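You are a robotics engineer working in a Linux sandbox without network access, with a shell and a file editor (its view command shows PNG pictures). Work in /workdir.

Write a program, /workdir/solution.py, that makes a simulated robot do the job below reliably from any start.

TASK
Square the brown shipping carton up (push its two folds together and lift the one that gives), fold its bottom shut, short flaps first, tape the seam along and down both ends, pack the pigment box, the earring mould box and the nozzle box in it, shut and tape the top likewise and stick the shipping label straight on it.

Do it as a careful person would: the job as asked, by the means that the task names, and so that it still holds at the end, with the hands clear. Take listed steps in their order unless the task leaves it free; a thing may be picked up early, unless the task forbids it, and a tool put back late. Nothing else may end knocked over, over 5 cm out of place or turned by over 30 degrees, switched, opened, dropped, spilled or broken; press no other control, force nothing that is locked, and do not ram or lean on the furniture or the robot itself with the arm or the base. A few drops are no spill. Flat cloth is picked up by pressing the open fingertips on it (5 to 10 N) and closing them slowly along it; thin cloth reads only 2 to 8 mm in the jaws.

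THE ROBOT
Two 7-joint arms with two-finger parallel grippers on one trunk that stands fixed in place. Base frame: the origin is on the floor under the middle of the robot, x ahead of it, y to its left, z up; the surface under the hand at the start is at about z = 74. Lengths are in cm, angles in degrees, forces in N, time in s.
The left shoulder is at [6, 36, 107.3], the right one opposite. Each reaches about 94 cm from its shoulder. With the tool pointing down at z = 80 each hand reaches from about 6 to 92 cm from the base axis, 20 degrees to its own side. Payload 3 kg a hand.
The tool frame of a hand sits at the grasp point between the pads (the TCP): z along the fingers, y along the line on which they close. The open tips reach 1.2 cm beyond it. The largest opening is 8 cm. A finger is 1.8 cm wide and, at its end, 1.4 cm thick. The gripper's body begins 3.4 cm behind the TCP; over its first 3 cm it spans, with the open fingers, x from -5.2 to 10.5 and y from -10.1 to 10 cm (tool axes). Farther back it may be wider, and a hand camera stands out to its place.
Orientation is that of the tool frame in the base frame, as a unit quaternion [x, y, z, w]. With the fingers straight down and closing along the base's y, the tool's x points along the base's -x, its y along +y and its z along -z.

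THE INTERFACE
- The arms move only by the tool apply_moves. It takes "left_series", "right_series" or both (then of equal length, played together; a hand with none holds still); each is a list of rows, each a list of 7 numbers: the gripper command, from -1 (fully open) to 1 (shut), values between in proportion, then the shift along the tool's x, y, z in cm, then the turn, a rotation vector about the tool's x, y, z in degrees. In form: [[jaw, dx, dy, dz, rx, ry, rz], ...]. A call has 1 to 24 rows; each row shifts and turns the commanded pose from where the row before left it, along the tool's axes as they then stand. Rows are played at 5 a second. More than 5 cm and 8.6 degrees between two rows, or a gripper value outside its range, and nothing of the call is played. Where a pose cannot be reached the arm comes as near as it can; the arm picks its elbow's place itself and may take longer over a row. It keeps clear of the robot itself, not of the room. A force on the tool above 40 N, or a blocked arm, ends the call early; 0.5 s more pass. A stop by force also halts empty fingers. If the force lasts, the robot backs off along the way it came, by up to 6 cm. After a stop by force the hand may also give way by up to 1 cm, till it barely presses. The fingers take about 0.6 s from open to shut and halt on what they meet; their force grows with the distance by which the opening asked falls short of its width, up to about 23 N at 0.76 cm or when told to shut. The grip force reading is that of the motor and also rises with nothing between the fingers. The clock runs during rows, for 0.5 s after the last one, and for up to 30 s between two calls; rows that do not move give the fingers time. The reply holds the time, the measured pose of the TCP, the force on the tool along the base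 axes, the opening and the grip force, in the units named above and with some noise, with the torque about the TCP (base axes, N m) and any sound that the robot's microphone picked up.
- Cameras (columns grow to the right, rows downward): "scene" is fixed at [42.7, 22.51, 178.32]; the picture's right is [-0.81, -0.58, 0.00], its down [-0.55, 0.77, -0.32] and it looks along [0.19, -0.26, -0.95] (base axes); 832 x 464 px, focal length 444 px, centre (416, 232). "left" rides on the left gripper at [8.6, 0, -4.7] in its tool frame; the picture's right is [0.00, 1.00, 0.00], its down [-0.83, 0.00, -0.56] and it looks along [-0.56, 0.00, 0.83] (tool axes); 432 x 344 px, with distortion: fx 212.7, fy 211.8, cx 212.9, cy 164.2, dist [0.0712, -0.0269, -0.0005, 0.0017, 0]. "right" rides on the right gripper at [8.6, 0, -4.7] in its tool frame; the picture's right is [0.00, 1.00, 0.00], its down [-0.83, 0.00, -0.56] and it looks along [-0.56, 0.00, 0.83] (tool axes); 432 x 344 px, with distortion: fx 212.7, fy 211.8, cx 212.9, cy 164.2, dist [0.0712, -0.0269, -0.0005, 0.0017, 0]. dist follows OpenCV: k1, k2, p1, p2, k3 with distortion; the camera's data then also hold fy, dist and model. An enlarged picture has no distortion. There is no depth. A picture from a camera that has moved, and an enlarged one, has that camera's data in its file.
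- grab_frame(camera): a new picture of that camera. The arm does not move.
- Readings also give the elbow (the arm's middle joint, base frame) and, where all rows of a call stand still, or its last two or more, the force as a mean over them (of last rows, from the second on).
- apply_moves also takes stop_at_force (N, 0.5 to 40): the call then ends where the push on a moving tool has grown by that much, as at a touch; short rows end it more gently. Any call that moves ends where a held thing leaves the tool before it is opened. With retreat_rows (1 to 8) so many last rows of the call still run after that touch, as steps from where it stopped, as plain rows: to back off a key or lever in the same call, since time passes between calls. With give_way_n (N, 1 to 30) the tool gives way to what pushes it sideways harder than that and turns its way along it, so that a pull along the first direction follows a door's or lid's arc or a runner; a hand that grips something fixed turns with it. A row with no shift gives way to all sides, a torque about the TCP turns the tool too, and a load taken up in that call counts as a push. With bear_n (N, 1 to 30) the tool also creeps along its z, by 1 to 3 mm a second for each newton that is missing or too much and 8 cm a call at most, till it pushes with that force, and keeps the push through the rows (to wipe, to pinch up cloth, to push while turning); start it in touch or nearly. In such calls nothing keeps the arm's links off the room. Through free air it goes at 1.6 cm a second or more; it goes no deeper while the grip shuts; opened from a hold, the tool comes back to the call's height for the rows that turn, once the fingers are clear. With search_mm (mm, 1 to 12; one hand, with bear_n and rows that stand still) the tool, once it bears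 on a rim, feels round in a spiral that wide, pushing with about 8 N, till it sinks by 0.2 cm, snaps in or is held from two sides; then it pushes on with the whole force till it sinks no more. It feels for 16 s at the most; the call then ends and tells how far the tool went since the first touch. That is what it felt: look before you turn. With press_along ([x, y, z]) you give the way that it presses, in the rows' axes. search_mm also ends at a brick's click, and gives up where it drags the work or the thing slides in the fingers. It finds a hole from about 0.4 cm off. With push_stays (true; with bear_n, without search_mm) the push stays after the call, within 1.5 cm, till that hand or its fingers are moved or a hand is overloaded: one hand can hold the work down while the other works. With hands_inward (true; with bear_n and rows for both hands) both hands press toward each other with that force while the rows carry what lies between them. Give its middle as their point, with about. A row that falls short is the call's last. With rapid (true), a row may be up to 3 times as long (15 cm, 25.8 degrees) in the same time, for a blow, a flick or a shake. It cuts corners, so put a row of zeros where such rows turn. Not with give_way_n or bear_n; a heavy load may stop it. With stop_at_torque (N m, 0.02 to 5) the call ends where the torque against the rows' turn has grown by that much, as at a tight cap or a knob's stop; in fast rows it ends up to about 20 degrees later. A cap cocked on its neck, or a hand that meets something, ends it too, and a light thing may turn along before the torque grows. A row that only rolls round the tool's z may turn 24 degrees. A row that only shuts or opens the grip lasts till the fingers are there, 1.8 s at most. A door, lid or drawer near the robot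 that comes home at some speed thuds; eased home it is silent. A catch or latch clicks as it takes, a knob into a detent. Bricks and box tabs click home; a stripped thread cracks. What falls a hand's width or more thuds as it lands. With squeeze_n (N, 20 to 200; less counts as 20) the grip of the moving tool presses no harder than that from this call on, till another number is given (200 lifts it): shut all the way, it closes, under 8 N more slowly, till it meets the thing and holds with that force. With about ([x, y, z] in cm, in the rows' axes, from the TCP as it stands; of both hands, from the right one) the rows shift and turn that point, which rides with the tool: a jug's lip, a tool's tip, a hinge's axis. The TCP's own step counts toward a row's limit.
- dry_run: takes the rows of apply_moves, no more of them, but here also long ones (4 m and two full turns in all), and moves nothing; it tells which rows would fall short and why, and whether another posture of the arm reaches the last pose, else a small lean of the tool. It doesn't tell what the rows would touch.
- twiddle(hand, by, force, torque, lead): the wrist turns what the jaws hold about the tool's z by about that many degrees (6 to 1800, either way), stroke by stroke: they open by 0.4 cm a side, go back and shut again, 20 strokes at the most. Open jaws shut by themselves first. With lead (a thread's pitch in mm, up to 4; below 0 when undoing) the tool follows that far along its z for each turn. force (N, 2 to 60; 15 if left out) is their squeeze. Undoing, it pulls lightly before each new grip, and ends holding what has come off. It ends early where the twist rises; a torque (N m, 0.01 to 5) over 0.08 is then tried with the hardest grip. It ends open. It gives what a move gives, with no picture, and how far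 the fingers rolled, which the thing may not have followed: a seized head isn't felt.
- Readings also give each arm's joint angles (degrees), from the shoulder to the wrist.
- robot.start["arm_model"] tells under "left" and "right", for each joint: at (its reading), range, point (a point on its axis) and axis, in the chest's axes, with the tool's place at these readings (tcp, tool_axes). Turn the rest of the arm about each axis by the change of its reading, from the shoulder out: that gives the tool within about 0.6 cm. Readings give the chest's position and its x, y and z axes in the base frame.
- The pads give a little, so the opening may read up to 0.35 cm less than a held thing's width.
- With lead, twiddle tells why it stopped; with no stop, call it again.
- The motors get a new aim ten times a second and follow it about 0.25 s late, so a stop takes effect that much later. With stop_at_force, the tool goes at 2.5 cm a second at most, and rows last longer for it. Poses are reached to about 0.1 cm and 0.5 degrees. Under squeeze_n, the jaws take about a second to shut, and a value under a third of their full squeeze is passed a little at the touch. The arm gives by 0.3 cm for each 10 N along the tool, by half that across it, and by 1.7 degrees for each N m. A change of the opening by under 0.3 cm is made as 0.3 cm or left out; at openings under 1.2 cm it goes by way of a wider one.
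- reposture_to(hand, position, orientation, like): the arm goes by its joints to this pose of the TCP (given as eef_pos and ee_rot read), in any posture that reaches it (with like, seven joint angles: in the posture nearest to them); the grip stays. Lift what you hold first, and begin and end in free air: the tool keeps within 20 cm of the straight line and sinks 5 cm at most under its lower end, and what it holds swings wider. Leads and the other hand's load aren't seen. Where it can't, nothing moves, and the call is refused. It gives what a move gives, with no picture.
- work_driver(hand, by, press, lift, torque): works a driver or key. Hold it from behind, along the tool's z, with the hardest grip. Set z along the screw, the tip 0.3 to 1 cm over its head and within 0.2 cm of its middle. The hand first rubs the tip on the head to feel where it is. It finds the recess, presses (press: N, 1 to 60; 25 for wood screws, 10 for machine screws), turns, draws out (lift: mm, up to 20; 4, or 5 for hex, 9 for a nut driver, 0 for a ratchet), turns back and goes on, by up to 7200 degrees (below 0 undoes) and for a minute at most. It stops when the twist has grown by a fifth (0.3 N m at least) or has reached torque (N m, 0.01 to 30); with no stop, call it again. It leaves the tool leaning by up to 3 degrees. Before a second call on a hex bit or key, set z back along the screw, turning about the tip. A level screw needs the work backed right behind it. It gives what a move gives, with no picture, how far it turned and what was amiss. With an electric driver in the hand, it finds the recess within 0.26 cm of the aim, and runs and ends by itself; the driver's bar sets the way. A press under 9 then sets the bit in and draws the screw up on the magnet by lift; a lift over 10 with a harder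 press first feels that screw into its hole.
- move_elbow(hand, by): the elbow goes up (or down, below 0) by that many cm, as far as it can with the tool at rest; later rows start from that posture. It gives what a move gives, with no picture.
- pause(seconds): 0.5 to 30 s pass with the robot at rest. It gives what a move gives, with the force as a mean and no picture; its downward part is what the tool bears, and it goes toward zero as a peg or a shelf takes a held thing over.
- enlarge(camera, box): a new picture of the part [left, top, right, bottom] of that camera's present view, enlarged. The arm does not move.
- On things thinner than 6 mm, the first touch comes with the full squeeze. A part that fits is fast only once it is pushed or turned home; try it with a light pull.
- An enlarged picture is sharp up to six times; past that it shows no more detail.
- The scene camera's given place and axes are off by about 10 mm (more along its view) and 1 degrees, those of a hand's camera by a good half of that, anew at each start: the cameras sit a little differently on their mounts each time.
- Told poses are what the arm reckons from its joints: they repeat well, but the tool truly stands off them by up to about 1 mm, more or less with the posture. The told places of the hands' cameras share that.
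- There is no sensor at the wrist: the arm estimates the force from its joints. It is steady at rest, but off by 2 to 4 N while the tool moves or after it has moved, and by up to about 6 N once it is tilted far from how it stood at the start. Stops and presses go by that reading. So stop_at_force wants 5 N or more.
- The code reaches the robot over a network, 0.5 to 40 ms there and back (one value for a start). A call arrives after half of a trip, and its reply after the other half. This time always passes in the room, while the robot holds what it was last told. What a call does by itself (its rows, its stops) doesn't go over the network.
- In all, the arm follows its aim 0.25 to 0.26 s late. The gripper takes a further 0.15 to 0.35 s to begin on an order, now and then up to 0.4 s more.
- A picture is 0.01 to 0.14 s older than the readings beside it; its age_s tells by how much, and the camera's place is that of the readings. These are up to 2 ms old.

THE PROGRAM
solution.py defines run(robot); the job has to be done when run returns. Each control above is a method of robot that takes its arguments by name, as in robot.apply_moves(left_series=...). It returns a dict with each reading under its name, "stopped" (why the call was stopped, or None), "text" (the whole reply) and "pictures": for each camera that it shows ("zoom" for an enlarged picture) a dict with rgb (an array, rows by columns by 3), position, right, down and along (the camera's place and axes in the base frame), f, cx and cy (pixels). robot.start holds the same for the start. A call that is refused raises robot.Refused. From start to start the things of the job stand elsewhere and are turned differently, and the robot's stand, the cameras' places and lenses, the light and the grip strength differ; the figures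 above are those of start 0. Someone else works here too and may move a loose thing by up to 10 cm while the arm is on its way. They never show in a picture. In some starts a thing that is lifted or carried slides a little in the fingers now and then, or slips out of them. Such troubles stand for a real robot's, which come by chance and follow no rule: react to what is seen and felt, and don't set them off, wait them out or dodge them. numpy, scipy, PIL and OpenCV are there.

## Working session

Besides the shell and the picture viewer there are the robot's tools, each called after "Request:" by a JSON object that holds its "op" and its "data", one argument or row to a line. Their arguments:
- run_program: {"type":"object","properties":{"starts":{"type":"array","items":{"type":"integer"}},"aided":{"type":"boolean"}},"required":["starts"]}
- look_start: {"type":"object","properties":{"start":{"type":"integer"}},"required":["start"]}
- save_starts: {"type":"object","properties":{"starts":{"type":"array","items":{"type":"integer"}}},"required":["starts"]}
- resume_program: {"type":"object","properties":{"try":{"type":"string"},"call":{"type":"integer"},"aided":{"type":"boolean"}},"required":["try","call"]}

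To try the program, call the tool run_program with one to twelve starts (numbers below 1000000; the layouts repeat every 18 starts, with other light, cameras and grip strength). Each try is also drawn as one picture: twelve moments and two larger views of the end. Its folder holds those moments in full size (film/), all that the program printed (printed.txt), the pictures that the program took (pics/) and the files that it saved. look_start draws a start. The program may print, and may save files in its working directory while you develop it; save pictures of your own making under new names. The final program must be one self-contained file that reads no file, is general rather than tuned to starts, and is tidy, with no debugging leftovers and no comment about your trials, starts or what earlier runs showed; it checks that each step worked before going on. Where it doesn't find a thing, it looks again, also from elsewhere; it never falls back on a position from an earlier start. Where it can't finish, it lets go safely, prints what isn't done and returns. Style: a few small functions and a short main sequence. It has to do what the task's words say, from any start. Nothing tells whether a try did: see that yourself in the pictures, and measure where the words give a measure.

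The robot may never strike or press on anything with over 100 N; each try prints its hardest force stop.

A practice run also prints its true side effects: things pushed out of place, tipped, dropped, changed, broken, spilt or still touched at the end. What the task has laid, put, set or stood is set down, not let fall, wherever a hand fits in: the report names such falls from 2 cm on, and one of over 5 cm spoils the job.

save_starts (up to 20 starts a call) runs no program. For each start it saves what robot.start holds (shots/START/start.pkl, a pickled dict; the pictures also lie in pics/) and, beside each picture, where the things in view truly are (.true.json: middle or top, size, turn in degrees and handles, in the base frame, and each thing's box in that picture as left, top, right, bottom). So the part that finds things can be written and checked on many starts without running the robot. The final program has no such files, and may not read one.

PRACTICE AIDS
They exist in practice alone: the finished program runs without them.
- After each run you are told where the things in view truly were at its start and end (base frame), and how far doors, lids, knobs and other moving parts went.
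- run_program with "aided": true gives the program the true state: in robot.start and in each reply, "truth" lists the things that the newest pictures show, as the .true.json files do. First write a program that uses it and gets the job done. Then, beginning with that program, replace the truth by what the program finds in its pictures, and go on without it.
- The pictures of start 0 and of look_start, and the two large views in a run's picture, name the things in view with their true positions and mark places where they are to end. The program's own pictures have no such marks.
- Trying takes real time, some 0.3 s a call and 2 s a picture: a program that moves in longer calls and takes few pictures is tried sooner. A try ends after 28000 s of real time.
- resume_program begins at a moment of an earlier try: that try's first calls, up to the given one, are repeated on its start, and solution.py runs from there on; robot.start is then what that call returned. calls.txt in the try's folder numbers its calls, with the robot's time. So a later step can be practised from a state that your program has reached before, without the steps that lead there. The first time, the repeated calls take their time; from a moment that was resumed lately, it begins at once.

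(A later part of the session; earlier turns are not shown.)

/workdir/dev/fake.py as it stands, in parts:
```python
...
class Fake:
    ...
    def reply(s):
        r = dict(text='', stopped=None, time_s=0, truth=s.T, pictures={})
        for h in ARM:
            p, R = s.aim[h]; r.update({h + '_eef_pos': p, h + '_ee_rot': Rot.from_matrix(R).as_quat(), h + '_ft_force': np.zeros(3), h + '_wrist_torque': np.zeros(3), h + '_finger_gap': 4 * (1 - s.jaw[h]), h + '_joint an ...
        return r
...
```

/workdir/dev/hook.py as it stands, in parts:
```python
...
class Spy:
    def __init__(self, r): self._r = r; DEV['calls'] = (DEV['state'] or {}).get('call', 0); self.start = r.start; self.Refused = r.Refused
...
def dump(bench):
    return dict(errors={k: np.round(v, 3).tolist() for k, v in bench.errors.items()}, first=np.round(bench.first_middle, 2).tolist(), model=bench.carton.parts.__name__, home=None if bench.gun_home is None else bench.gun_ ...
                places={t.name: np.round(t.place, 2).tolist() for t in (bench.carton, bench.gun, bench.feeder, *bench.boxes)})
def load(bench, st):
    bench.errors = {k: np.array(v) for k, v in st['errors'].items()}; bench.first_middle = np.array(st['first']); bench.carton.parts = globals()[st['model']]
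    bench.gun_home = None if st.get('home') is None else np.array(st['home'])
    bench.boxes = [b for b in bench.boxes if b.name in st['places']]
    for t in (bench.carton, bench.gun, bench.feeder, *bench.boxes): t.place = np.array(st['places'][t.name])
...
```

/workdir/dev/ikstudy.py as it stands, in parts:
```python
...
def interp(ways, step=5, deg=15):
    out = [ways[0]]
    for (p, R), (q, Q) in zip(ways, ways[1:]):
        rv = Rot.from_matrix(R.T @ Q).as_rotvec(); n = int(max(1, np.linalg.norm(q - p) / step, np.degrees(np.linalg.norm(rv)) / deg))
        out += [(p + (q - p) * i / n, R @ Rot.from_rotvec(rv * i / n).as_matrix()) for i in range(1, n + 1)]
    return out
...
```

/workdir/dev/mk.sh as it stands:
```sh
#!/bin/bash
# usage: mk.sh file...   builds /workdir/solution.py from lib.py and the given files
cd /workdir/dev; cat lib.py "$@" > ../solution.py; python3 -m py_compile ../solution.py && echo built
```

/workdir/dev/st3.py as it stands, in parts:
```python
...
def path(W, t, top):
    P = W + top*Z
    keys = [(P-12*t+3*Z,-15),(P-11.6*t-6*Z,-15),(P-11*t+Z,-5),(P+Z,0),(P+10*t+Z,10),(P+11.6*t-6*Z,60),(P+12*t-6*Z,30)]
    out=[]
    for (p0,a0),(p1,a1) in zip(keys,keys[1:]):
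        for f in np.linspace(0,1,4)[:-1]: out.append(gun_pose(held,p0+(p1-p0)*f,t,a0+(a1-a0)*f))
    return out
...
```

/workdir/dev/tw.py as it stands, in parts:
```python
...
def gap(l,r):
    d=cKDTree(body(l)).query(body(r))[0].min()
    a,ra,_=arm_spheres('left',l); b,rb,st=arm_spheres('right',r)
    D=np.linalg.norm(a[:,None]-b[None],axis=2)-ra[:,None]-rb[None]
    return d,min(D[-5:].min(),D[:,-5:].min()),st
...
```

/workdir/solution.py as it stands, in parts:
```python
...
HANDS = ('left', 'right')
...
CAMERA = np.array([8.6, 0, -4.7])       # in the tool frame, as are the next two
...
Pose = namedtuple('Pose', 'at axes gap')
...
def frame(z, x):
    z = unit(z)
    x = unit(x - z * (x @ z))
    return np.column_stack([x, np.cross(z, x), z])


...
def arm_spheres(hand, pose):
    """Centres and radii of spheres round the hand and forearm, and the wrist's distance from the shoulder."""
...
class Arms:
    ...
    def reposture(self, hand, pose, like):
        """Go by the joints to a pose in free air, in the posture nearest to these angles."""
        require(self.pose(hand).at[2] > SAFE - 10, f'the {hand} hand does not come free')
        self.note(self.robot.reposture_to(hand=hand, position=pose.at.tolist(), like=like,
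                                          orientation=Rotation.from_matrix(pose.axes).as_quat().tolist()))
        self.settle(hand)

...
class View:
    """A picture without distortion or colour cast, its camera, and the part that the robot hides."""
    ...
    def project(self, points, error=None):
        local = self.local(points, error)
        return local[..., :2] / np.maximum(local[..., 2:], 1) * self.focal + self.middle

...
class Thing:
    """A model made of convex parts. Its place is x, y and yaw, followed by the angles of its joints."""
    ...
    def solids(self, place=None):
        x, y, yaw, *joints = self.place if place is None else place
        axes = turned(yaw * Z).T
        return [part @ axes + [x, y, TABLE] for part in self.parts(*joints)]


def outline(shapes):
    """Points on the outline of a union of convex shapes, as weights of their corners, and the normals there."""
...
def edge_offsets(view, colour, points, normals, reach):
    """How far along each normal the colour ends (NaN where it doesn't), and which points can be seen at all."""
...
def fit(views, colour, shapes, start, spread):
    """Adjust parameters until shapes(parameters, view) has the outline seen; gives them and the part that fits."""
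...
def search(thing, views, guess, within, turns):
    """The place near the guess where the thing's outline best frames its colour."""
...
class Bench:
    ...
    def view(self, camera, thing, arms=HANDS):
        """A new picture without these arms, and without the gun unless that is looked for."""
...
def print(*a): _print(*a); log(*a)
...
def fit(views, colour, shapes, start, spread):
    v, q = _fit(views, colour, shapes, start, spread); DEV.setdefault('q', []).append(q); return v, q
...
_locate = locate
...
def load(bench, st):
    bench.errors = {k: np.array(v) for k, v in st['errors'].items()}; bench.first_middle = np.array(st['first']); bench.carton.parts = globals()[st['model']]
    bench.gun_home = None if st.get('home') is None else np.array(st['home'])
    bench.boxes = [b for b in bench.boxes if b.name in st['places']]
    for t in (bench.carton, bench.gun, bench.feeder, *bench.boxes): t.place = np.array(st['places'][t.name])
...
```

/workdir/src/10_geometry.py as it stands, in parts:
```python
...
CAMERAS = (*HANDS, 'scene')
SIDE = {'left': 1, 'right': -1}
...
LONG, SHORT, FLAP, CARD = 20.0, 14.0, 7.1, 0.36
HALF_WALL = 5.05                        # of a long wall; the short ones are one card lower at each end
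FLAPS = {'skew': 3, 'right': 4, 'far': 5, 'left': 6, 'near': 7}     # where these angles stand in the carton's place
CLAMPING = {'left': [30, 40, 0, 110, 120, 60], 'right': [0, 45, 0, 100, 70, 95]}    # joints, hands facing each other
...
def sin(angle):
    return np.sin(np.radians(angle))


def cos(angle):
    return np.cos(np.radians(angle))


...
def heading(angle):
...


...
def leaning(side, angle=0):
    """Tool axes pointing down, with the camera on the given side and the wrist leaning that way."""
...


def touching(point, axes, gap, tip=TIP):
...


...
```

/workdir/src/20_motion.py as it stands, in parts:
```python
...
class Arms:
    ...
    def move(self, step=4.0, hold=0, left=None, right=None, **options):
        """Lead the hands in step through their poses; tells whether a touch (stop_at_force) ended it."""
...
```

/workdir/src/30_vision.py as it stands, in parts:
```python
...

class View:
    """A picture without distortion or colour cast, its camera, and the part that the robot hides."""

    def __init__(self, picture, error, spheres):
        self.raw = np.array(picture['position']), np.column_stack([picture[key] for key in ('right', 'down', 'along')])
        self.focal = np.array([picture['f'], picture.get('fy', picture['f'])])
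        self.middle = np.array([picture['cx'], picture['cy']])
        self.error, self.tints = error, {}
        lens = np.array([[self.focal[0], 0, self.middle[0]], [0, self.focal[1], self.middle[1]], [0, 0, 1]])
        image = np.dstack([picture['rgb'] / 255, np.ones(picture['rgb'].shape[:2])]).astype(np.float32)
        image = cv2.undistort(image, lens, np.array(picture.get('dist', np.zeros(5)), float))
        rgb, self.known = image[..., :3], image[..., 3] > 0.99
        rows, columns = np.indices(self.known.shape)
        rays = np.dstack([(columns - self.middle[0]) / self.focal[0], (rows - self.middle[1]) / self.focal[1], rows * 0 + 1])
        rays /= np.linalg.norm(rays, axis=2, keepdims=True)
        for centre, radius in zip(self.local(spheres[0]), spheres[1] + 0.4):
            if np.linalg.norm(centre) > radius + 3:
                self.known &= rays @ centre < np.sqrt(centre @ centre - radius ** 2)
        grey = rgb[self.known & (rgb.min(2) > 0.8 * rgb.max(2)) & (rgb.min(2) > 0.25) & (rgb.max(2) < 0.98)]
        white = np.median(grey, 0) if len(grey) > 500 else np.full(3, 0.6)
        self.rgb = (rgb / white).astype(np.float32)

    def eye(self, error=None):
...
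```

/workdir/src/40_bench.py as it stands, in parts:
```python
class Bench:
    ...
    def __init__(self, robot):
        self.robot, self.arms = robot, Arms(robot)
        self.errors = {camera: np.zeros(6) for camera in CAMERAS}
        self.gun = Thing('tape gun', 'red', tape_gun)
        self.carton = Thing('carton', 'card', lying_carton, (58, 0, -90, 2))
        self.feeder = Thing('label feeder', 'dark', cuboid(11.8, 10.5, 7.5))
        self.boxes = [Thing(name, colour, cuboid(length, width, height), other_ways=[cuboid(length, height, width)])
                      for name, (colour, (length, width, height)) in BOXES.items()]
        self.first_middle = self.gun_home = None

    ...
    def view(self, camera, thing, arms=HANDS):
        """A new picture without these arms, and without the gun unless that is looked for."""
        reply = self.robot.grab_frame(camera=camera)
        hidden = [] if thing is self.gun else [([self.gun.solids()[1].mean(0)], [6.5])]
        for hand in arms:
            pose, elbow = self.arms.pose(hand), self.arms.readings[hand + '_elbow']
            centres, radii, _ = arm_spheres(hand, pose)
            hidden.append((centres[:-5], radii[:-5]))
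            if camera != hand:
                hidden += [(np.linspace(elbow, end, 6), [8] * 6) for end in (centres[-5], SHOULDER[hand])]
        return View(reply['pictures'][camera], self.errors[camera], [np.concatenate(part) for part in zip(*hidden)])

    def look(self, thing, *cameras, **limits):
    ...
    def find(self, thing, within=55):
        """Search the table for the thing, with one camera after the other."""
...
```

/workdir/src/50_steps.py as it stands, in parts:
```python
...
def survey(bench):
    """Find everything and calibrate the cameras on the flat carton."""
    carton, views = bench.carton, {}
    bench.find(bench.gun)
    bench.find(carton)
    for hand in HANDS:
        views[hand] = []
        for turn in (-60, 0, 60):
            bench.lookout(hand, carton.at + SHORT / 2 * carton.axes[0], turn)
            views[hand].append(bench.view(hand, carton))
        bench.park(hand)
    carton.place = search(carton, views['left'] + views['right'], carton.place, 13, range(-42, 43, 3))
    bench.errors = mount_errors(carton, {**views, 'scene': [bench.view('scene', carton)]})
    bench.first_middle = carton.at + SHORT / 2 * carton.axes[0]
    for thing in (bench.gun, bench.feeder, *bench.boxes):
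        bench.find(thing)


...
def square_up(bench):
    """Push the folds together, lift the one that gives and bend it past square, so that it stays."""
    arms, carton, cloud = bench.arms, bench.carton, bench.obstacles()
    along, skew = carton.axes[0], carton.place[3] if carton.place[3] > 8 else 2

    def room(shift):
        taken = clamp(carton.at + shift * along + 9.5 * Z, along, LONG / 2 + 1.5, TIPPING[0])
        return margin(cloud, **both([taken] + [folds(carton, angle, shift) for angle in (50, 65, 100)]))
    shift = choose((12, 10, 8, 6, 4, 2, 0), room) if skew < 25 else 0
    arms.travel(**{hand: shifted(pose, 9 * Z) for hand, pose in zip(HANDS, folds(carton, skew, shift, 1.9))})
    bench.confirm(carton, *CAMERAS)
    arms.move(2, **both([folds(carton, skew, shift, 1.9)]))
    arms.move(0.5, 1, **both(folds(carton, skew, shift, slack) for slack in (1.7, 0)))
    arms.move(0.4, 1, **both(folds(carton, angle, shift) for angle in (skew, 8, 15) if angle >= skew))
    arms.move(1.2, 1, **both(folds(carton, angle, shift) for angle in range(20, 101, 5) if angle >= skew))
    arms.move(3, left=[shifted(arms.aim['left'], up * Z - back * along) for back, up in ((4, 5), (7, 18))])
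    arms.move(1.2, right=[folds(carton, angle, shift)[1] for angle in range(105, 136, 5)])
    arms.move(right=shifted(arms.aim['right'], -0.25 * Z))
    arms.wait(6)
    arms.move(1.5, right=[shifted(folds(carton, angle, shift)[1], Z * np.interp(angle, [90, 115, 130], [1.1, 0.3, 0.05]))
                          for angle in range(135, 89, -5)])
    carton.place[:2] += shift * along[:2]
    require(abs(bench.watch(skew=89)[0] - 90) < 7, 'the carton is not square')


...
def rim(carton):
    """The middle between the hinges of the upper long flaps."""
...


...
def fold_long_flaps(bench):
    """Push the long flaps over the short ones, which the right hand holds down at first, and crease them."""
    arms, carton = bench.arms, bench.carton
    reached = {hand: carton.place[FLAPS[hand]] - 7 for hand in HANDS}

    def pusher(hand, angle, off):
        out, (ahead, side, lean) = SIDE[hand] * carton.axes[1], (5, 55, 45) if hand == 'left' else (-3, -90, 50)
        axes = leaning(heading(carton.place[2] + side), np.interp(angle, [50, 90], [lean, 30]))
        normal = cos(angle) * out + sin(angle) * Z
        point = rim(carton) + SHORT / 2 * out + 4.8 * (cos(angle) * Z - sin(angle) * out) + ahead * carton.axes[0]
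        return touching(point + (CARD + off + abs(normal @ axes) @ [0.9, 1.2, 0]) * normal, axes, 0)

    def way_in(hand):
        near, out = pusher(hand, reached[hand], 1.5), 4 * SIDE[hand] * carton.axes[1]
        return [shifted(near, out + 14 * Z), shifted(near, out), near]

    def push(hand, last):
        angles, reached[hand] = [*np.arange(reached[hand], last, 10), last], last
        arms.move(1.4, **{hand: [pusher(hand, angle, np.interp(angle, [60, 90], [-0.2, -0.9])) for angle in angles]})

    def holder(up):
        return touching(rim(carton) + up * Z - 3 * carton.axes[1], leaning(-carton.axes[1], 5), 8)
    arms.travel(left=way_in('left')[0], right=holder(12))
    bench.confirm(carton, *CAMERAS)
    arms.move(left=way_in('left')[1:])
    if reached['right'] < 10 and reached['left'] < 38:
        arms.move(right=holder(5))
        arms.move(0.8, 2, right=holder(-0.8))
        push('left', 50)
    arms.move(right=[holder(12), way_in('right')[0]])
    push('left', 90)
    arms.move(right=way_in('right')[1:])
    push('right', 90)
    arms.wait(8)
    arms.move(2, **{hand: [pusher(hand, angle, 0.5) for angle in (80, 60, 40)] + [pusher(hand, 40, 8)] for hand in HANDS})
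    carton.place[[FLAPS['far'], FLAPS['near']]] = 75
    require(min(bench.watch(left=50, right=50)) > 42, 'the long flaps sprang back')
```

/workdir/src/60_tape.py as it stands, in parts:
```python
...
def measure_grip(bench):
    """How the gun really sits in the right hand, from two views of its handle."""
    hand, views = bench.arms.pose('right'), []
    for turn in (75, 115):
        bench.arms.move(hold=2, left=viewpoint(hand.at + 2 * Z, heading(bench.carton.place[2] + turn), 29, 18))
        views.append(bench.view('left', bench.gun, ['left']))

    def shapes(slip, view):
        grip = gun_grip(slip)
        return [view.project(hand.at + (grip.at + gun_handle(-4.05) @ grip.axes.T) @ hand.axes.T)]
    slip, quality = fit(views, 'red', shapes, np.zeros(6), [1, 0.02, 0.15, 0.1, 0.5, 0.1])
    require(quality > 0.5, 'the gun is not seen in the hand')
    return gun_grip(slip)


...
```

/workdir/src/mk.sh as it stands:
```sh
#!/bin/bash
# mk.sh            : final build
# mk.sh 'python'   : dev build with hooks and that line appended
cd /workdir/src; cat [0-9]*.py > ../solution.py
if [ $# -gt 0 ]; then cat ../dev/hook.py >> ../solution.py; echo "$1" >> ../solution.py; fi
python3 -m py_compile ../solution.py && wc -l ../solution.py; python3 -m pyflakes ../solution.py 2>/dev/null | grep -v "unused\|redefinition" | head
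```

View /workdir/runs/078_start2/L020.jpg

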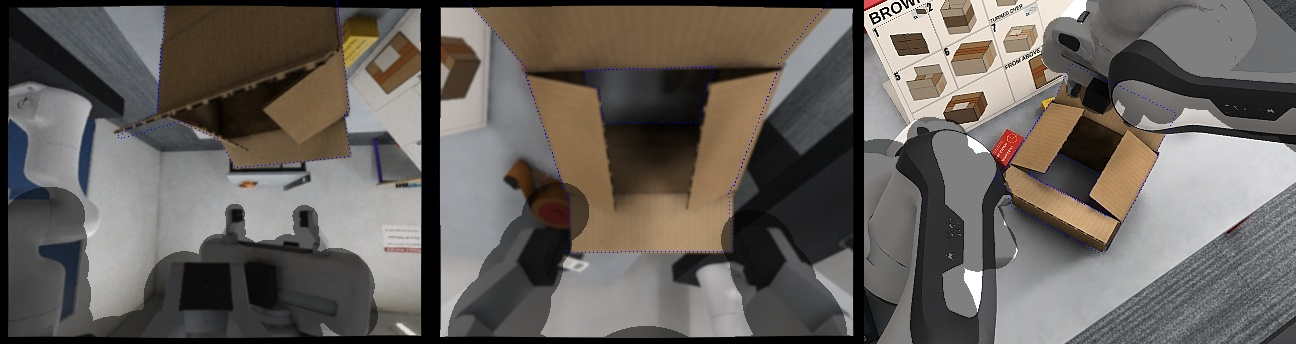

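```bash
cd /workdir && cat > dev/off.py <<'EOF'
import sys, json, glob; sys.path.insert(0,'/workdir')
import solution as S
from solution import *
from PIL import Image
S.fit=S._fit
def pic(path):
    d=json.load(open(path[:-4]+'.json')); d['rgb']=np.array(Image.open(path).convert('RGB')); return d
def mkview(path,error=np.zeros(6),gap=8,extra=()):
    p=pic(path); hand=path[:-4].split('_')[-1]; sph=[(np.array([[0,0,-500.]]),np.array([1.]))]+list(extra)
    if hand in HANDS:
        C=np.column_stack([p[k] for k in ('right','down','along')]); M=np.array([[0,1,0],[-.83,0,-.56],[-.56,0,.83]]).T
        ax=C@M.T; ax=frame(ax[:,2],ax[:,0]); pose=Pose(np.array(p['position'])-ax@CAMERA,ax,gap); c,r,_=arm_spheres(hand,pose); sph.append((c[:-5],r[:-5]))
    return View(p,error,[np.concatenate(x) for x in zip(*sph)])
def show(view,solids,colour,reach=3):
    im=np.clip(view.rgb*150,0,255).astype(np.uint8).copy(); im[~view.known]//=2
    d=[view.project(s) for s in solids]; w,n=outline(d); P=w@np.vstack(d); off,vis=edge_offsets(view,colour,P,n,reach)
    for p,o,v in zip(P,off,vis):
        if v: cv2.circle(im,tuple(np.int32(np.round(p))),1,(0,255,0) if abs(o)<1.5 else (255,0,0) if np.isnan(o) else (0,0,255),-1)
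    if im.shape[1]>500:
        c=np.clip(np.vstack(d).mean(0),[216,172],[616,292]).astype(int); im=im[c[1]-172:c[1]+172,c[0]-216:c[0]+216]
    return im
def save(path,ims,n=4):
    ims=ims+[ims[0]*0]*(-len(ims)%n); Image.fromarray(np.vstack([np.hstack(ims[i:i+n]) for i in range(0,len(ims),n)])).save(path)
EOF
cat > dev/tc.py <<'EOF'
from off import *
ims=[]
for run,true in (('078_start0',(59.3,-1.7,-77)),('078_start7',(57.5,-6.6,-101)),('078_start2',(53.4,-7.5,-101))):
    P=sorted(glob.glob(f'/workdir/runs/{run}/pics/*.png')); P=[p for p in P if '000_' not in p]
    views={h:[mkview(p) for p in P if h in p][:3] for h in HANDS}; views['scene']=[mkview([p for p in P if 'scene' in p][2])]
    c=Thing('c','card',lying_carton,(58,0,-90,2)); S._locate(c,views['scene'],within=55,turns=range(-88,89,8)); print(c.place)
    c.place=search(c,views['left']+views['right'],c.place,13,range(-42,43,3))
    first={view:3+6*n for n,cam in enumerate(views) for view in views[cam]}
    def shapes(values,view): return [view.project(s,values[first[view]:][:6]) for s in c.solids([*values[:3],*c.place[3:]])]
    v,q=S.fit(first,'card',shapes,np.r_[c.place[:3],np.zeros(18)],[3,3,5]+[1]*12+[2]*6); print(run,'q %.2f'%q,v[:3]-true,v[3:].reshape(3,6))
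    c.place[:3]=v[:3]
    for w in first: w.error=v[first[w]:][:6]
    if run!='078_start2': ims+=[show(w,c.solids(),'card') for w in first]+[ims[0]*0 if ims else np.zeros((344,432,3),np.uint8)]
save('/tmp/a.png',ims)
EOF
cd dev && python3 tc.py
```

```text
[ 56.86  -0.37 -77.28   2.76]
078_start0 q 0.56 [-0.09  0.16 -0.48] [[ 0.36 -0.09 -0.42 -0.62  0.34  0.14]
 [-0.09 -0.11  0.25 -0.01 -0.19 -0.27]
 [-0.16 -0.55  0.96  0.86 -0.54  0.32]]
[  55.01   -5.68 -101.05   -6.86]
078_start7 q 0.75 [ 0.16 -0.09 -0.05] [[-0.98 -0.15  2.51  0.77  1.95  1.74]
 [-0.87 -0.36  1.6   0.    1.57  1.27]
 [ 0.6  -0.43  0.54  0.78  0.37 -0.02]]
[  54.39   -7.49 -101.3     3.79]
078_start2 q 1.00 [ 0.09  0.08 -0.68] [[ 0.34 -0.75  1.   -0.55  0.06 -0.37]
 [-0.04  0.9  -0.21  0.08 -0.37 -0.  ]
 [-0.1   0.47 -0.08 -0.12  0.31  0.31]]
```

View /tmp/a.png

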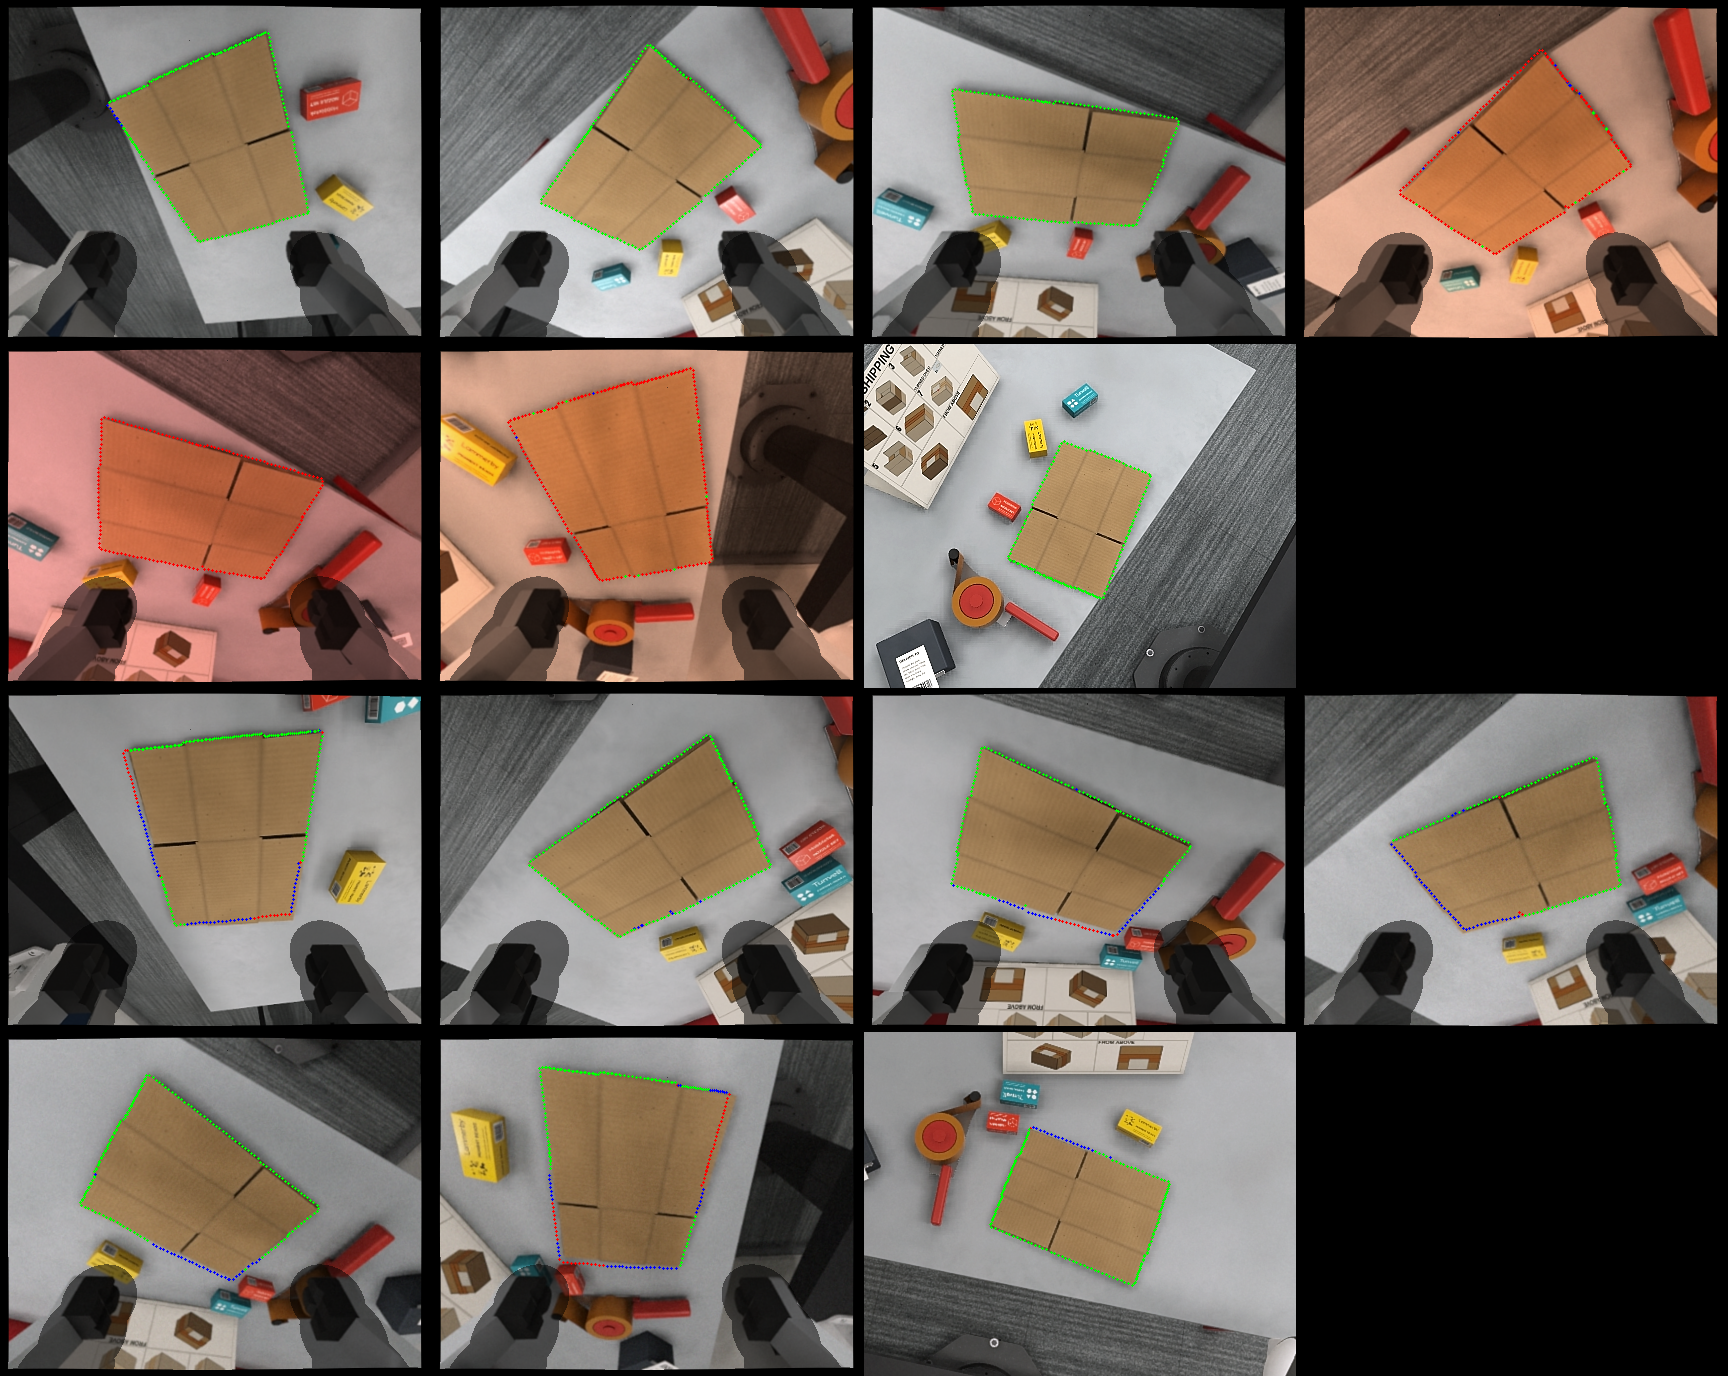

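```bash
cd /workdir && ls shots | tr '\n' ' '; cat > dev/tc2.py <<'EOF'
from off import *
def cast(rgb):
    px=rgb[(rgb.min(2)>0.2)&(rgb.max(2)<0.98)]
    white=np.median(px,0); out=[white]
    for least in (0.8,0.9):
        b=px/white; white=np.median(px[b.min(1)>least*b.max(1)],0); out.append(white)
    return out
for d in sorted(glob.glob('/workdir/shots/*'),key=lambda d:int(d.split('/')[-1])):
    o=d.split('/')[-1].rjust(3)
    for cam in CAMERAS:
        f=glob.glob(d+f'/pics/*{cam}.png')
        if not f: continue
        w=cast(np.array(Image.open(f[0]).convert('RGB'))/255); o+='  |'+' '.join('%.2f/%.2f'%(x[0]/x[1],x[2]/x[1]) for x in (w[0],w[2]))+' v%.2f'%w[2][1]
    print(o)
EOF
cd dev; python3 tc2.py
```

```text
0 1 10 11 12 13 14 15 16 17 2 3 4 5 6 7 8 9   0  |1.07/0.96 0.98/0.99 v0.55  |1.31/0.84 1.31/0.85 v0.67  |1.05/0.98 0.98/0.99 v0.55
  1  |1.08/0.95 1.06/0.95 v0.61  |1.09/0.99 0.97/1.01 v0.74  |0.96/0.99 0.97/0.99 v0.57
  2  |1.03/1.03 0.97/1.04 v0.61  |1.01/1.05 0.95/1.04 v0.73  |0.99/1.05 0.95/1.06 v0.55
  3  |0.98/1.03 0.95/1.03 v0.51  |0.99/1.04 0.93/1.05 v0.52  |0.99/1.02 0.95/1.02 v0.49
  4  |1.07/0.93 1.02/0.94 v0.49  |1.06/0.94 0.99/0.97 v0.59  |0.99/0.94 0.98/0.95 v0.50
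  5  |1.00/0.93 0.94/0.93 v0.56  |1.06/0.94 0.94/0.99 v0.55  |0.99/0.98 0.96/0.98 v0.56
  6  |0.99/1.03 0.96/1.04 v0.55  |1.12/0.87 1.03/0.95 v0.65  |0.99/1.04 0.96/1.04 v0.55
  7  |1.03/0.96 0.99/0.97 v0.63  |1.02/0.95 0.99/0.96 v0.66  |1.03/0.94 1.01/0.94 v0.60
  8  |0.97/1.03 0.95/1.04 v0.51  |1.05/1.00 0.93/1.03 v0.53  |0.99/0.98 0.97/0.99 v0.51
  9  |1.03/1.02 0.97/1.03 v0.60  |1.08/0.97 1.04/0.98 v0.63  |0.99/1.02 0.96/1.01 v0.55
 10  |1.01/0.95 1.00/0.96 v0.53  |1.00/0.99 0.96/1.00 v0.55  |1.02/0.98 0.98/0.99 v0.46
 11  |0.99/1.03 0.96/1.03 v0.43  |0.93/1.03 0.91/1.04 v0.53  |0.93/1.03 0.93/1.03 v0.59
 12  |1.02/0.99 1.00/0.99 v0.62  |1.03/0.98 0.99/0.98 v0.63  |1.01/1.00 0.98/1.00 v0.51
 13  |1.05/0.97 0.97/0.97 v0.39  |0.96/0.99 0.92/1.00 v0.42  |0.97/0.96 0.96/0.96 v0.53
 14  |0.99/0.97 0.93/0.99 v0.65  |0.97/1.01 0.90/1.03 v0.67  |0.99/0.98 0.95/0.98 v0.66
 15  |1.04/0.95 0.98/0.95 v0.50  |0.98/0.95 0.96/0.97 v0.57  |1.02/0.94 1.00/0.94 v0.55
 16  |0.98/0.95 0.96/0.96 v0.49  |1.14/0.93 0.99/0.99 v0.60  |1.03/0.97 0.96/0.98 v0.49
 17  |1.03/0.99 0.97/1.00 v0.51  |1.03/0.99 0.99/1.00 v0.60  |1.03/0.99 0.98/1.00 v0.55
```

```bash
cd /workdir && python3 - <<'EOF'
from PIL import Image; import numpy as np, glob
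ims=[np.array(Image.open(f).convert('RGB')) for f in ['shots/0/pics/000_right.png','runs/078_start0/pics/024_right.png','runs/078_start0/pics/027_right.png'] if glob.glob(f)]
print(len(ims), ims[1][250,60], ims[1][150,250], ims[1][40,60]); Image.fromarray(np.hstack(ims)).save('/tmp/a.png')
EOF
```

```text
3 [237 184 156] [175 102  53] [118  90  75]
```

View /tmp/a.png

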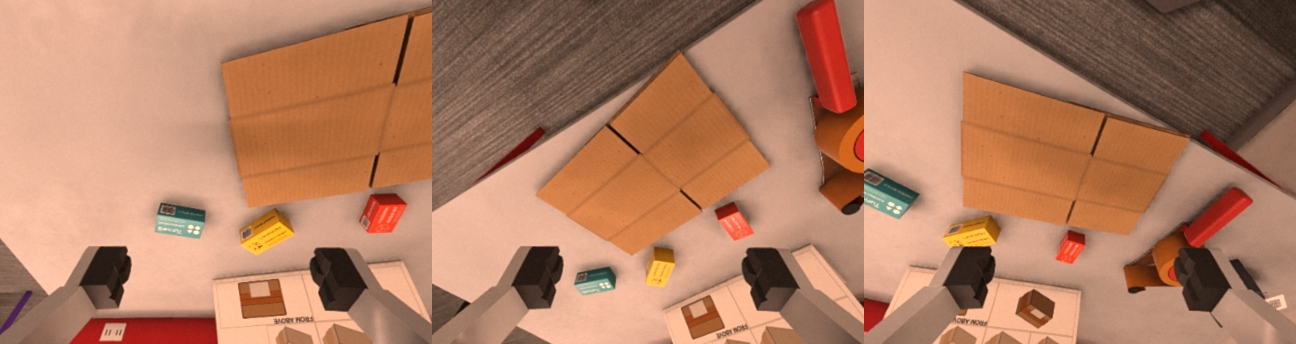

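```bash
cd /workdir && cat > dev/tw3.py <<'EOF'
import sys; sys.path.insert(0,'/workdir/dev'); sys.path.insert(0,'/workdir')
exec(open('/workdir/dev/tw.py').read().split('for place in')[0])
for place in ([59,-16,21],[45,-22,34],[63,-25,8]):
  carton=Thing('c','card',carton_on_bottom,[*place,90,90,90,90,90])
  def pusher(hand, angle, off, P):
        out, (ahead, side, lean) = SIDE[hand] * carton.axes[1], P if hand == 'left' else (-3, -90, 50)
        axes = leaning(heading(carton.place[2] + side), np.interp(angle, [50, 90], [lean, 30]))
        normal = cos(angle) * out + sin(angle) * Z
        point = rim(carton) + SHORT / 2 * out + 4.8 * (cos(angle) * Z - sin(angle) * out) + ahead * carton.axes[0]
        return touching(point + (CARD + off + abs(normal @ axes) @ [0.9, 1.2, 0]) * normal, axes, 0)
  for P in ((5,55,45),(2,55,45),(0,55,45),(2,65,45)):
    for side,lean in ((3,5),(4.5,5),(4.5,10)):
        hold=lambda up: touching(rim(carton) + up * Z - side * carton.axes[1], leaning(-carton.axes[1], lean), 8)
        print(place,P,side,lean,' '.join('%4.1f/%4.1f'%gap(pusher('left',a,-.5,P),hold(u))[:2] for a,u in ((50,-.6),(70,-.6),(90,-.6),(90,4),(90,8),(90,12))),'| both %4.1f/%4.1f'%gap(pusher('left',90,-.5,P),pusher('right',90,-.5,P))[:2])
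EOF
python3 dev/tw3.py; grep -n "fold_long\|push" runs/078_start2/joints.txt | head -12;  grep -n "fold_long\|push" runs/074_start4/joints.txt | head -12; grep -n "fold_long\|push" runs/07[23]_start4/log.txt | head
```

```text
[59, -16, 21] (5, 55, 45) 3 5  2.9/12.3  1.3/11.6  0.3/11.6  1.3/11.0  2.0/10.1  3.6/10.0 | both  3.0/15.5
[59, -16, 21] (5, 55, 45) 4.5 5  4.1/12.9  2.6/12.1  1.4/12.0  2.6/12.3  3.5/11.5  4.9/11.4 | both  3.0/15.5
[59, -16, 21] (5, 55, 45) 4.5 10  4.7/13.7  3.1/12.8  1.8/12.6  3.1/12.9  3.5/12.1  5.0/12.1 | both  3.0/15.5
[59, -16, 21] (2, 55, 45) 3 5  1.2/10.2  0.1/ 9.5  0.1/ 9.6  0.4/10.5  2.3/ 9.6  3.6/ 9.5 | both  1.3/14.4
[59, -16, 21] (2, 55, 45) 4.5 5  2.4/10.9  0.9/10.1  0.1/10.1  1.3/11.9  3.3/11.0  5.0/11.0 | both  1.3/14.4
[59, -16, 21] (2, 55, 45) 4.5 10  3.1/11.8  1.4/10.9  0.3/10.8  1.7/12.5  3.7/11.7  5.0/11.7 | both  1.3/14.4
[59, -16, 21] (0, 55, 45) 3 5  0.7/ 8.9  0.1/ 8.3  0.1/ 8.4  0.1/10.4  1.4/ 9.5  3.9/ 9.5 | both  0.3/13.2
[59, -16, 21] (0, 55, 45) 4.5 5  2.1/ 9.7  0.6/ 8.9  0.2/ 9.0  0.8/11.6  2.5/11.0  4.9/10.9 | both  0.3/13.2
[59, -16, 21] (0, 55, 45) 4.5 10  2.9/10.6  1.1/ 9.7  0.3/ 9.7  1.2/12.4  2.9/11.6  5.0/11.7 | both  0.3/13.2
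[59, -16, 21] (2, 65, 45) 3 5  2.1/10.1  1.0/ 9.5  0.1/ 9.5  0.4/10.8  2.4/10.0  3.8/10.2 | both  2.4/14.3
[59, -16, 21] (2, 65, 45) 4.5 5  3.1/10.8  2.1/10.1  0.6/10.1  1.5/12.2  3.8/11.5  5.1/11.7 | both  2.4/14.3
[59, -16, 21] (2, 65, 45) 4.5 10  3.7/11.7  2.8/10.8  1.2/10.7  2.1/12.8  3.8/12.2  5.2/12.4 | both  2.4/14.3
[45, -22, 34] (5, 55, 45) 3 5  2.9/11.0  1.3/10.5  0.3/10.7  1.3/12.8  2.0/12.3  3.6/12.6 | both  3.0/15.2
[45, -22, 34] (5, 55, 45) 4.5 5  4.1/11.5  2.6/10.9  1.4/11.0  2.6/13.3  3.5/13.7  4.9/13.9 | both  3.0/15.2
[45, -22, 34] (5, 55, 45) 4.5 10  4.7/12.2  3.1/11.5  1.8/11.5  3.1/14.1  3.5/14.3  5.0/14.6 | both  3.0/15.2
[45, -22, 34] (2, 55, 45) 3 5  1.2/ 8.8  0.1/ 8.4  0.1/ 8.3  0.4/10.7  2.3/11.4  3.6/11.8 | both  1.3/13.2
[45, -22, 34] (2, 55, 45) 4.5 5  2.4/ 9.4  0.9/ 8.8  0.1/ 8.9  1.3/11.2  3.3/12.9  5.0/13.2 | both  1.3/13.2
[45, -22, 34] (2, 55, 45) 4.5 10  3.1/10.2  1.4/ 9.5  0.3/ 9.6  1.7/12.1  3.7/13.5  5.0/13.9 | both  1.3/13.2
[45, -22, 34] (0, 55, 45) 3 5  0.7/ 7.5  0.1/ 7.1  0.1/ 6.9  0.1/ 9.3  1.4/11.0  3.9/11.4 | both  0.3/12.1
[45, -22, 34] (0, 55, 45) 4.5 5  2.1/ 8.1  0.6/ 7.6  0.2/ 7.6  0.8/10.0  2.5/11.9  4.9/12.8 | both  0.3/12.1
[45, -22, 34] (0, 55, 45) 4.5 10  2.9/ 9.0  1.1/ 8.3  0.3/ 8.5  1.2/10.9  2.9/12.9  5.0/13.6 | both  0.3/12.1
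[45, -22, 34] (2, 65, 45) 3 5  2.1/ 8.7  1.0/ 8.3  0.1/ 7.9  0.4/10.1  2.4/11.9  3.8/12.3 | both  2.4/13.2
[45, -22, 34] (2, 65, 45) 4.5 5  3.1/ 9.2  2.1/ 8.7  0.6/ 8.5  1.5/10.8  3.8/12.7  5.1/13.7 | both  2.4/13.2
[45, -22, 34] (2, 65, 45) 4.5 10  3.7/10.1  2.8/ 9.4  1.2/ 9.5  2.1/11.8  3.8/13.8  5.2/14.5 | both  2.4/13.2
[63, -25, 8] (5, 55, 45) 3 5  2.9/12.6  1.3/11.8  0.3/10.9  1.3/10.3  2.0/ 9.2  3.6/ 9.0 | both  3.0/14.9
[63, -25, 8] (5, 55, 45) 4.5 5  4.1/13.2  2.6/12.4  1.4/12.2  2.6/11.7  3.5/10.7  4.9/10.5 | both  3.0/14.9
[63, -25, 8] (5, 55, 45) 4.5 10  4.7/14.0  3.1/13.1  1.8/12.8  3.1/12.2  3.5/11.3  5.0/11.2 | both  3.0/14.9
[63, -25, 8] (2, 55, 45) 3 5  1.2/10.5  0.1/ 9.7  0.1/ 9.8  0.4/ 9.9  2.3/ 8.8  3.6/ 8.6 | both  1.3/14.2
[63, -25, 8] (2, 55, 45) 4.5 5  2.4/11.2  0.9/10.4  0.1/10.3  1.3/11.3  3.3/10.3  5.0/10.1 | both  1.3/14.2
[63, -25, 8] (2, 55, 45) 4.5 10  3.1/12.1  1.4/11.2  0.3/11.0  1.7/11.9  3.7/10.9  5.0/10.8 | both  1.3/14.2
[63, -25, 8] (0, 55, 45) 3 5  0.7/ 9.2  0.1/ 8.5  0.1/ 8.6  0.1/ 9.9  1.4/ 8.8  3.9/ 8.6 | both  0.3/13.4
[63, -25, 8] (0, 55, 45) 4.5 5  2.1/10.0  0.6/ 9.2  0.2/ 9.2  0.8/11.3  2.5/10.3  4.9/10.1 | both  0.3/13.4
[63, -25, 8] (0, 55, 45) 4.5 10  2.9/11.0  1.1/10.0  0.3/ 9.9  1.2/11.8  2.9/10.9  5.0/10.8 | both  0.3/13.4
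[63, -25, 8] (2, 65, 45) 3 5  2.1/10.3  1.0/ 9.7  0.1/ 9.8  0.4/10.2  2.4/ 9.3  3.8/ 9.3 | both  2.4/14.2
[63, -25, 8] (2, 65, 45) 4.5 5  3.1/11.1  2.1/10.3  0.6/10.3  1.5/11.6  3.8/10.8  5.1/10.8 | both  2.4/14.2
[63, -25, 8] (2, 65, 45) 4.5 10  3.7/12.0  2.8/11.1  1.2/11.0  2.1/12.2  3.8/11.5  5.2/11.5 | both  2.4/14.2
84:141 fold_long_flaps:819 16 21 12 118 62 42 -120 | 31 4 -13 117 7 59 -101 |
85:142 fold_long_flaps:821 16 21 12 118 62 42 -120 | 31 9 -12 121 9 50 -104 |
86:143 fold_long_flaps:822 16 21 12 118 62 42 -120 | 30 15 -11 123 11 42 -106 |
87:144 push:813 21 28 12 103 55 43 -106 | 29 15 -11 123 11 43 -106 |
88:145 fold_long_flaps:824 21 28 12 103 55 43 -106 | 9 22 -21 94 44 100 -136 |
89:146 push:813 30 33 5 97 37 40 -90 | 9 22 -21 94 44 100 -136 |
90:147 fold_long_flaps:826 30 33 5 97 37 40 -90 | 12 28 -19 105 48 85 -145 |
91:148 push:813 30 33 5 97 37 40 -90 | 27 12 -15 123 35 56 -128 |
92:150 fold_long_flaps:829 18 14 10 115 56 48 -108 | 14 19 -19 106 46 90 -137 |
113:187 fold_long_flaps:819 11 36 15 91 39 65 -117 | 30 0 -14 122 6 56 -81 |
114:188 fold_long_flaps:821 11 36 15 91 39 65 -117 | 30 6 -13 126 8 46 -82 |
115:189 fold_long_flaps:822 11 36 15 91 39 65 -117 | 29 12 -11 128 11 39 -85 |
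2:437 fold_long_flaps:819 14 38 16 103 55 43 -121 | 30 10 -15 121 10 50 -100 |
3:438 fold_long_flaps:821 14 38 16 103 55 43 -121 | 28 17 -13 122 13 41 -105 |
4:439 fold_long_flaps:822 14 38 16 103 55 43 -121 | 28 24 -13 122 18 35 -109 |
5:440 push:813 20 44 15 88 48 45 -108 | 28 24 -13 122 18 35 -108 |
6:441 fold_long_flaps:824 20 44 15 88 48 45 -108 | 4 25 -19 101 46 92 -140 |
7:442 push:813 31 48 6 81 34 44 -93 | 4 24 -19 101 46 92 -140 |
8:443 fold_long_flaps:826 31 48 6 81 34 44 -93 | 6 35 -15 106 52 79 -149 |
9:444 push:813 31 48 6 81 34 44 -93 | 23 22 -14 123 47 52 -136 |
10:446 fold_long_flaps:829 16 30 14 102 51 48 -111 | 8 23 -16 110 49 82 -141 |
runs/072_start4/log.txt:3:   . 439 fold_long_flaps:820 r[-1  0  5]
runs/072_start4/log.txt:4:   . 440 push:811 l[0 5 2]
runs/072_start4/log.txt:5:   . 441 fold_long_flaps:822 l[2 2 5]
runs/072_start4/log.txt:6:   . 442 push:811 l[-1 -2 12]
runs/072_start4/log.txt:7:   . 443 fold_long_flaps:824 l[-1 -2 12]
runs/072_start4/log.txt:8:   . 444 push:811 l[-1  4 14] r[-1 -3 11]
```

```bash
cd /workdir && python3 - <<'EOF'
import sys; sys.path.insert(0,'dev'); from ed import sub
sub('30','''    def __init__(self, picture, error, spheres):''','''    def __init__(self, picture, error, white, spheres):''')
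sub('30','''        grey = rgb[self.known & (rgb.min(2) > 0.8 * rgb.max(2)) & (rgb.min(2) > 0.25) & (rgb.max(2) < 0.98)]
        white = np.median(grey, 0) if len(grey) > 500 else np.full(3, 0.6)
        self.rgb = (rgb / white).astype(np.float32)
''','''        self.white = grey_of(rgb[self.known & (rgb.min(2) > 0.25) & (rgb.max(2) < 0.98)], white)
        self.rgb = (rgb / self.white).astype(np.float32)
''')
sub('30','''class View:''','''def grey_of(pixels, guess):
    """The colour that grey things have among these pixels; without a guess, most of them must be grey."""
    guess = np.median(pixels, 0) if guess is None else guess
    for _ in range(2):
        grey = pixels[(pixels / guess).min(1) > 0.85 * (pixels / guess).max(1)]
        guess = np.median(grey, 0) if len(grey) > 500 else guess
    return guess


class View:''')
sub('40','''        self.errors = {camera: np.zeros(6) for camera in CAMERAS}
''','''        self.errors, self.whites = {camera: np.zeros(6) for camera in CAMERAS}, {}
''')
sub('40','''        return View(reply['pictures'][camera], self.errors[camera], [np.concatenate(part) for part in zip(*hidden)])
''','''        view = View(reply['pictures'][camera], self.errors[camera], self.whites.get(camera), [*map(np.concatenate, zip(*hidden))])
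        self.whites.setdefault(camera, view.white)
        return view
''')
sub('50','''    bench.find(carton)
    for hand in HANDS:''','''    bench.find(carton)
    carton.place[FLAPS['skew']] = FLAT
    for hand in HANDS:''')
sub('50','''carton.place[3] if carton.place[3] > 8 else 2''','''carton.place[3] if carton.place[3] > 8 else FLAT''')
sub('40','''(58, 0, -90, 2))''','''(58, 0, -90, FLAT))''')
sub('10','''FLAPS = {''','''FLAT = 2                                # the skew of the flat carton
FLAPS = {''')
sub('50','''touching(rim(carton) + up * Z - 3 * carton.axes[1], leaning(-carton.axes[1], 5), 8)''','''touching(rim(carton) + up * Z - 4.5 * carton.axes[1], leaning(-carton.axes[1], 10), 8)''')
sub('50','''    if reached['right'] < 10 and reached['left'] < 38:
        arms.move(right=holder(5))
        arms.move(0.8, 2, right=holder(-0.8))
        push('left', 50)
    arms.move(right=[holder(12), way_in('right')[0]])
    push('left', 90)
    arms.move(right=way_in('right')[1:])
    push('right', 90)
''','''    if carton.place[FLAPS['right']] < 10:
        arms.move(right=holder(5))
        arms.move(0.8, 2, right=holder(-0.8))
    push('left')
    arms.move(right=[holder(12), *way_in('right')])
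    push('right')
''')
sub('50','''    def push(hand, last):
        angles, reached[hand] = [*np.arange(reached[hand], last, 10), last], last
''','''    def push(hand):
        angles = [*np.arange(first[hand], 90, 10), 90]
''')
sub('50','''    reached = {hand''','''    first = {hand''')
sub('50','''pusher(hand, reached[hand], 1.5)''','''pusher(hand, first[hand], 1.5)''')
sub('60','''heading(bench.carton.place[2] + turn)''','''heading(max(bench.carton.place[2], 12) + turn)''')
sub('dev/hook.py','''    return dict(errors=''','''    return dict(whites={k: v.tolist() for k, v in bench.whites.items()}, errors=''')
sub('dev/hook.py','''    bench.gun_home = None if''','''    bench.whites = {k: np.array(v) for k, v in st.get('whites', {}).items()}
    bench.gun_home = None if''')
sub('dev/off.py','''View(p,error,[''','''View(p,error,white,[''')
sub('dev/off.py','''gap=8,extra=()''','''gap=8,extra=(),white=None''')
sub('dev/tc.py','''print(c.place)''','''c.place[3]=2''')
EOF
src/mk.sh "TRIES=3"; cd dev; python3 tc.py
```

```text
1289 ../solution.py
078_start0 q 0.98 [ 0.01  0.04 -0.35] [[ 0.35  0.02 -0.24 -0.5   0.34  0.1 ]
 [-0.3  -0.1   0.34  0.12 -0.19 -0.18]
 [-0.03 -0.79  1.15  0.79 -0.62  0.24]]
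078_start7 q 1.00 [ 0.09 -0.06 -0.14] [[ 0.24 -0.31  1.39 -0.42 -0.25  0.06]
 [-0.07  0.05  0.72 -0.02  0.03 -0.17]
 [-0.06  0.07 -1.41  1.07  0.64 -0.29]]
078_start2 q 1.00 [ 0.1   0.06 -0.79] [[ 0.2  -0.58  1.21 -0.08  0.29 -0.02]
 [-0.34  0.38  0.04 -0.49  0.08  0.34]
 [ 0.38  0.14  0.21 -0.29  0.08  0.67]]
```

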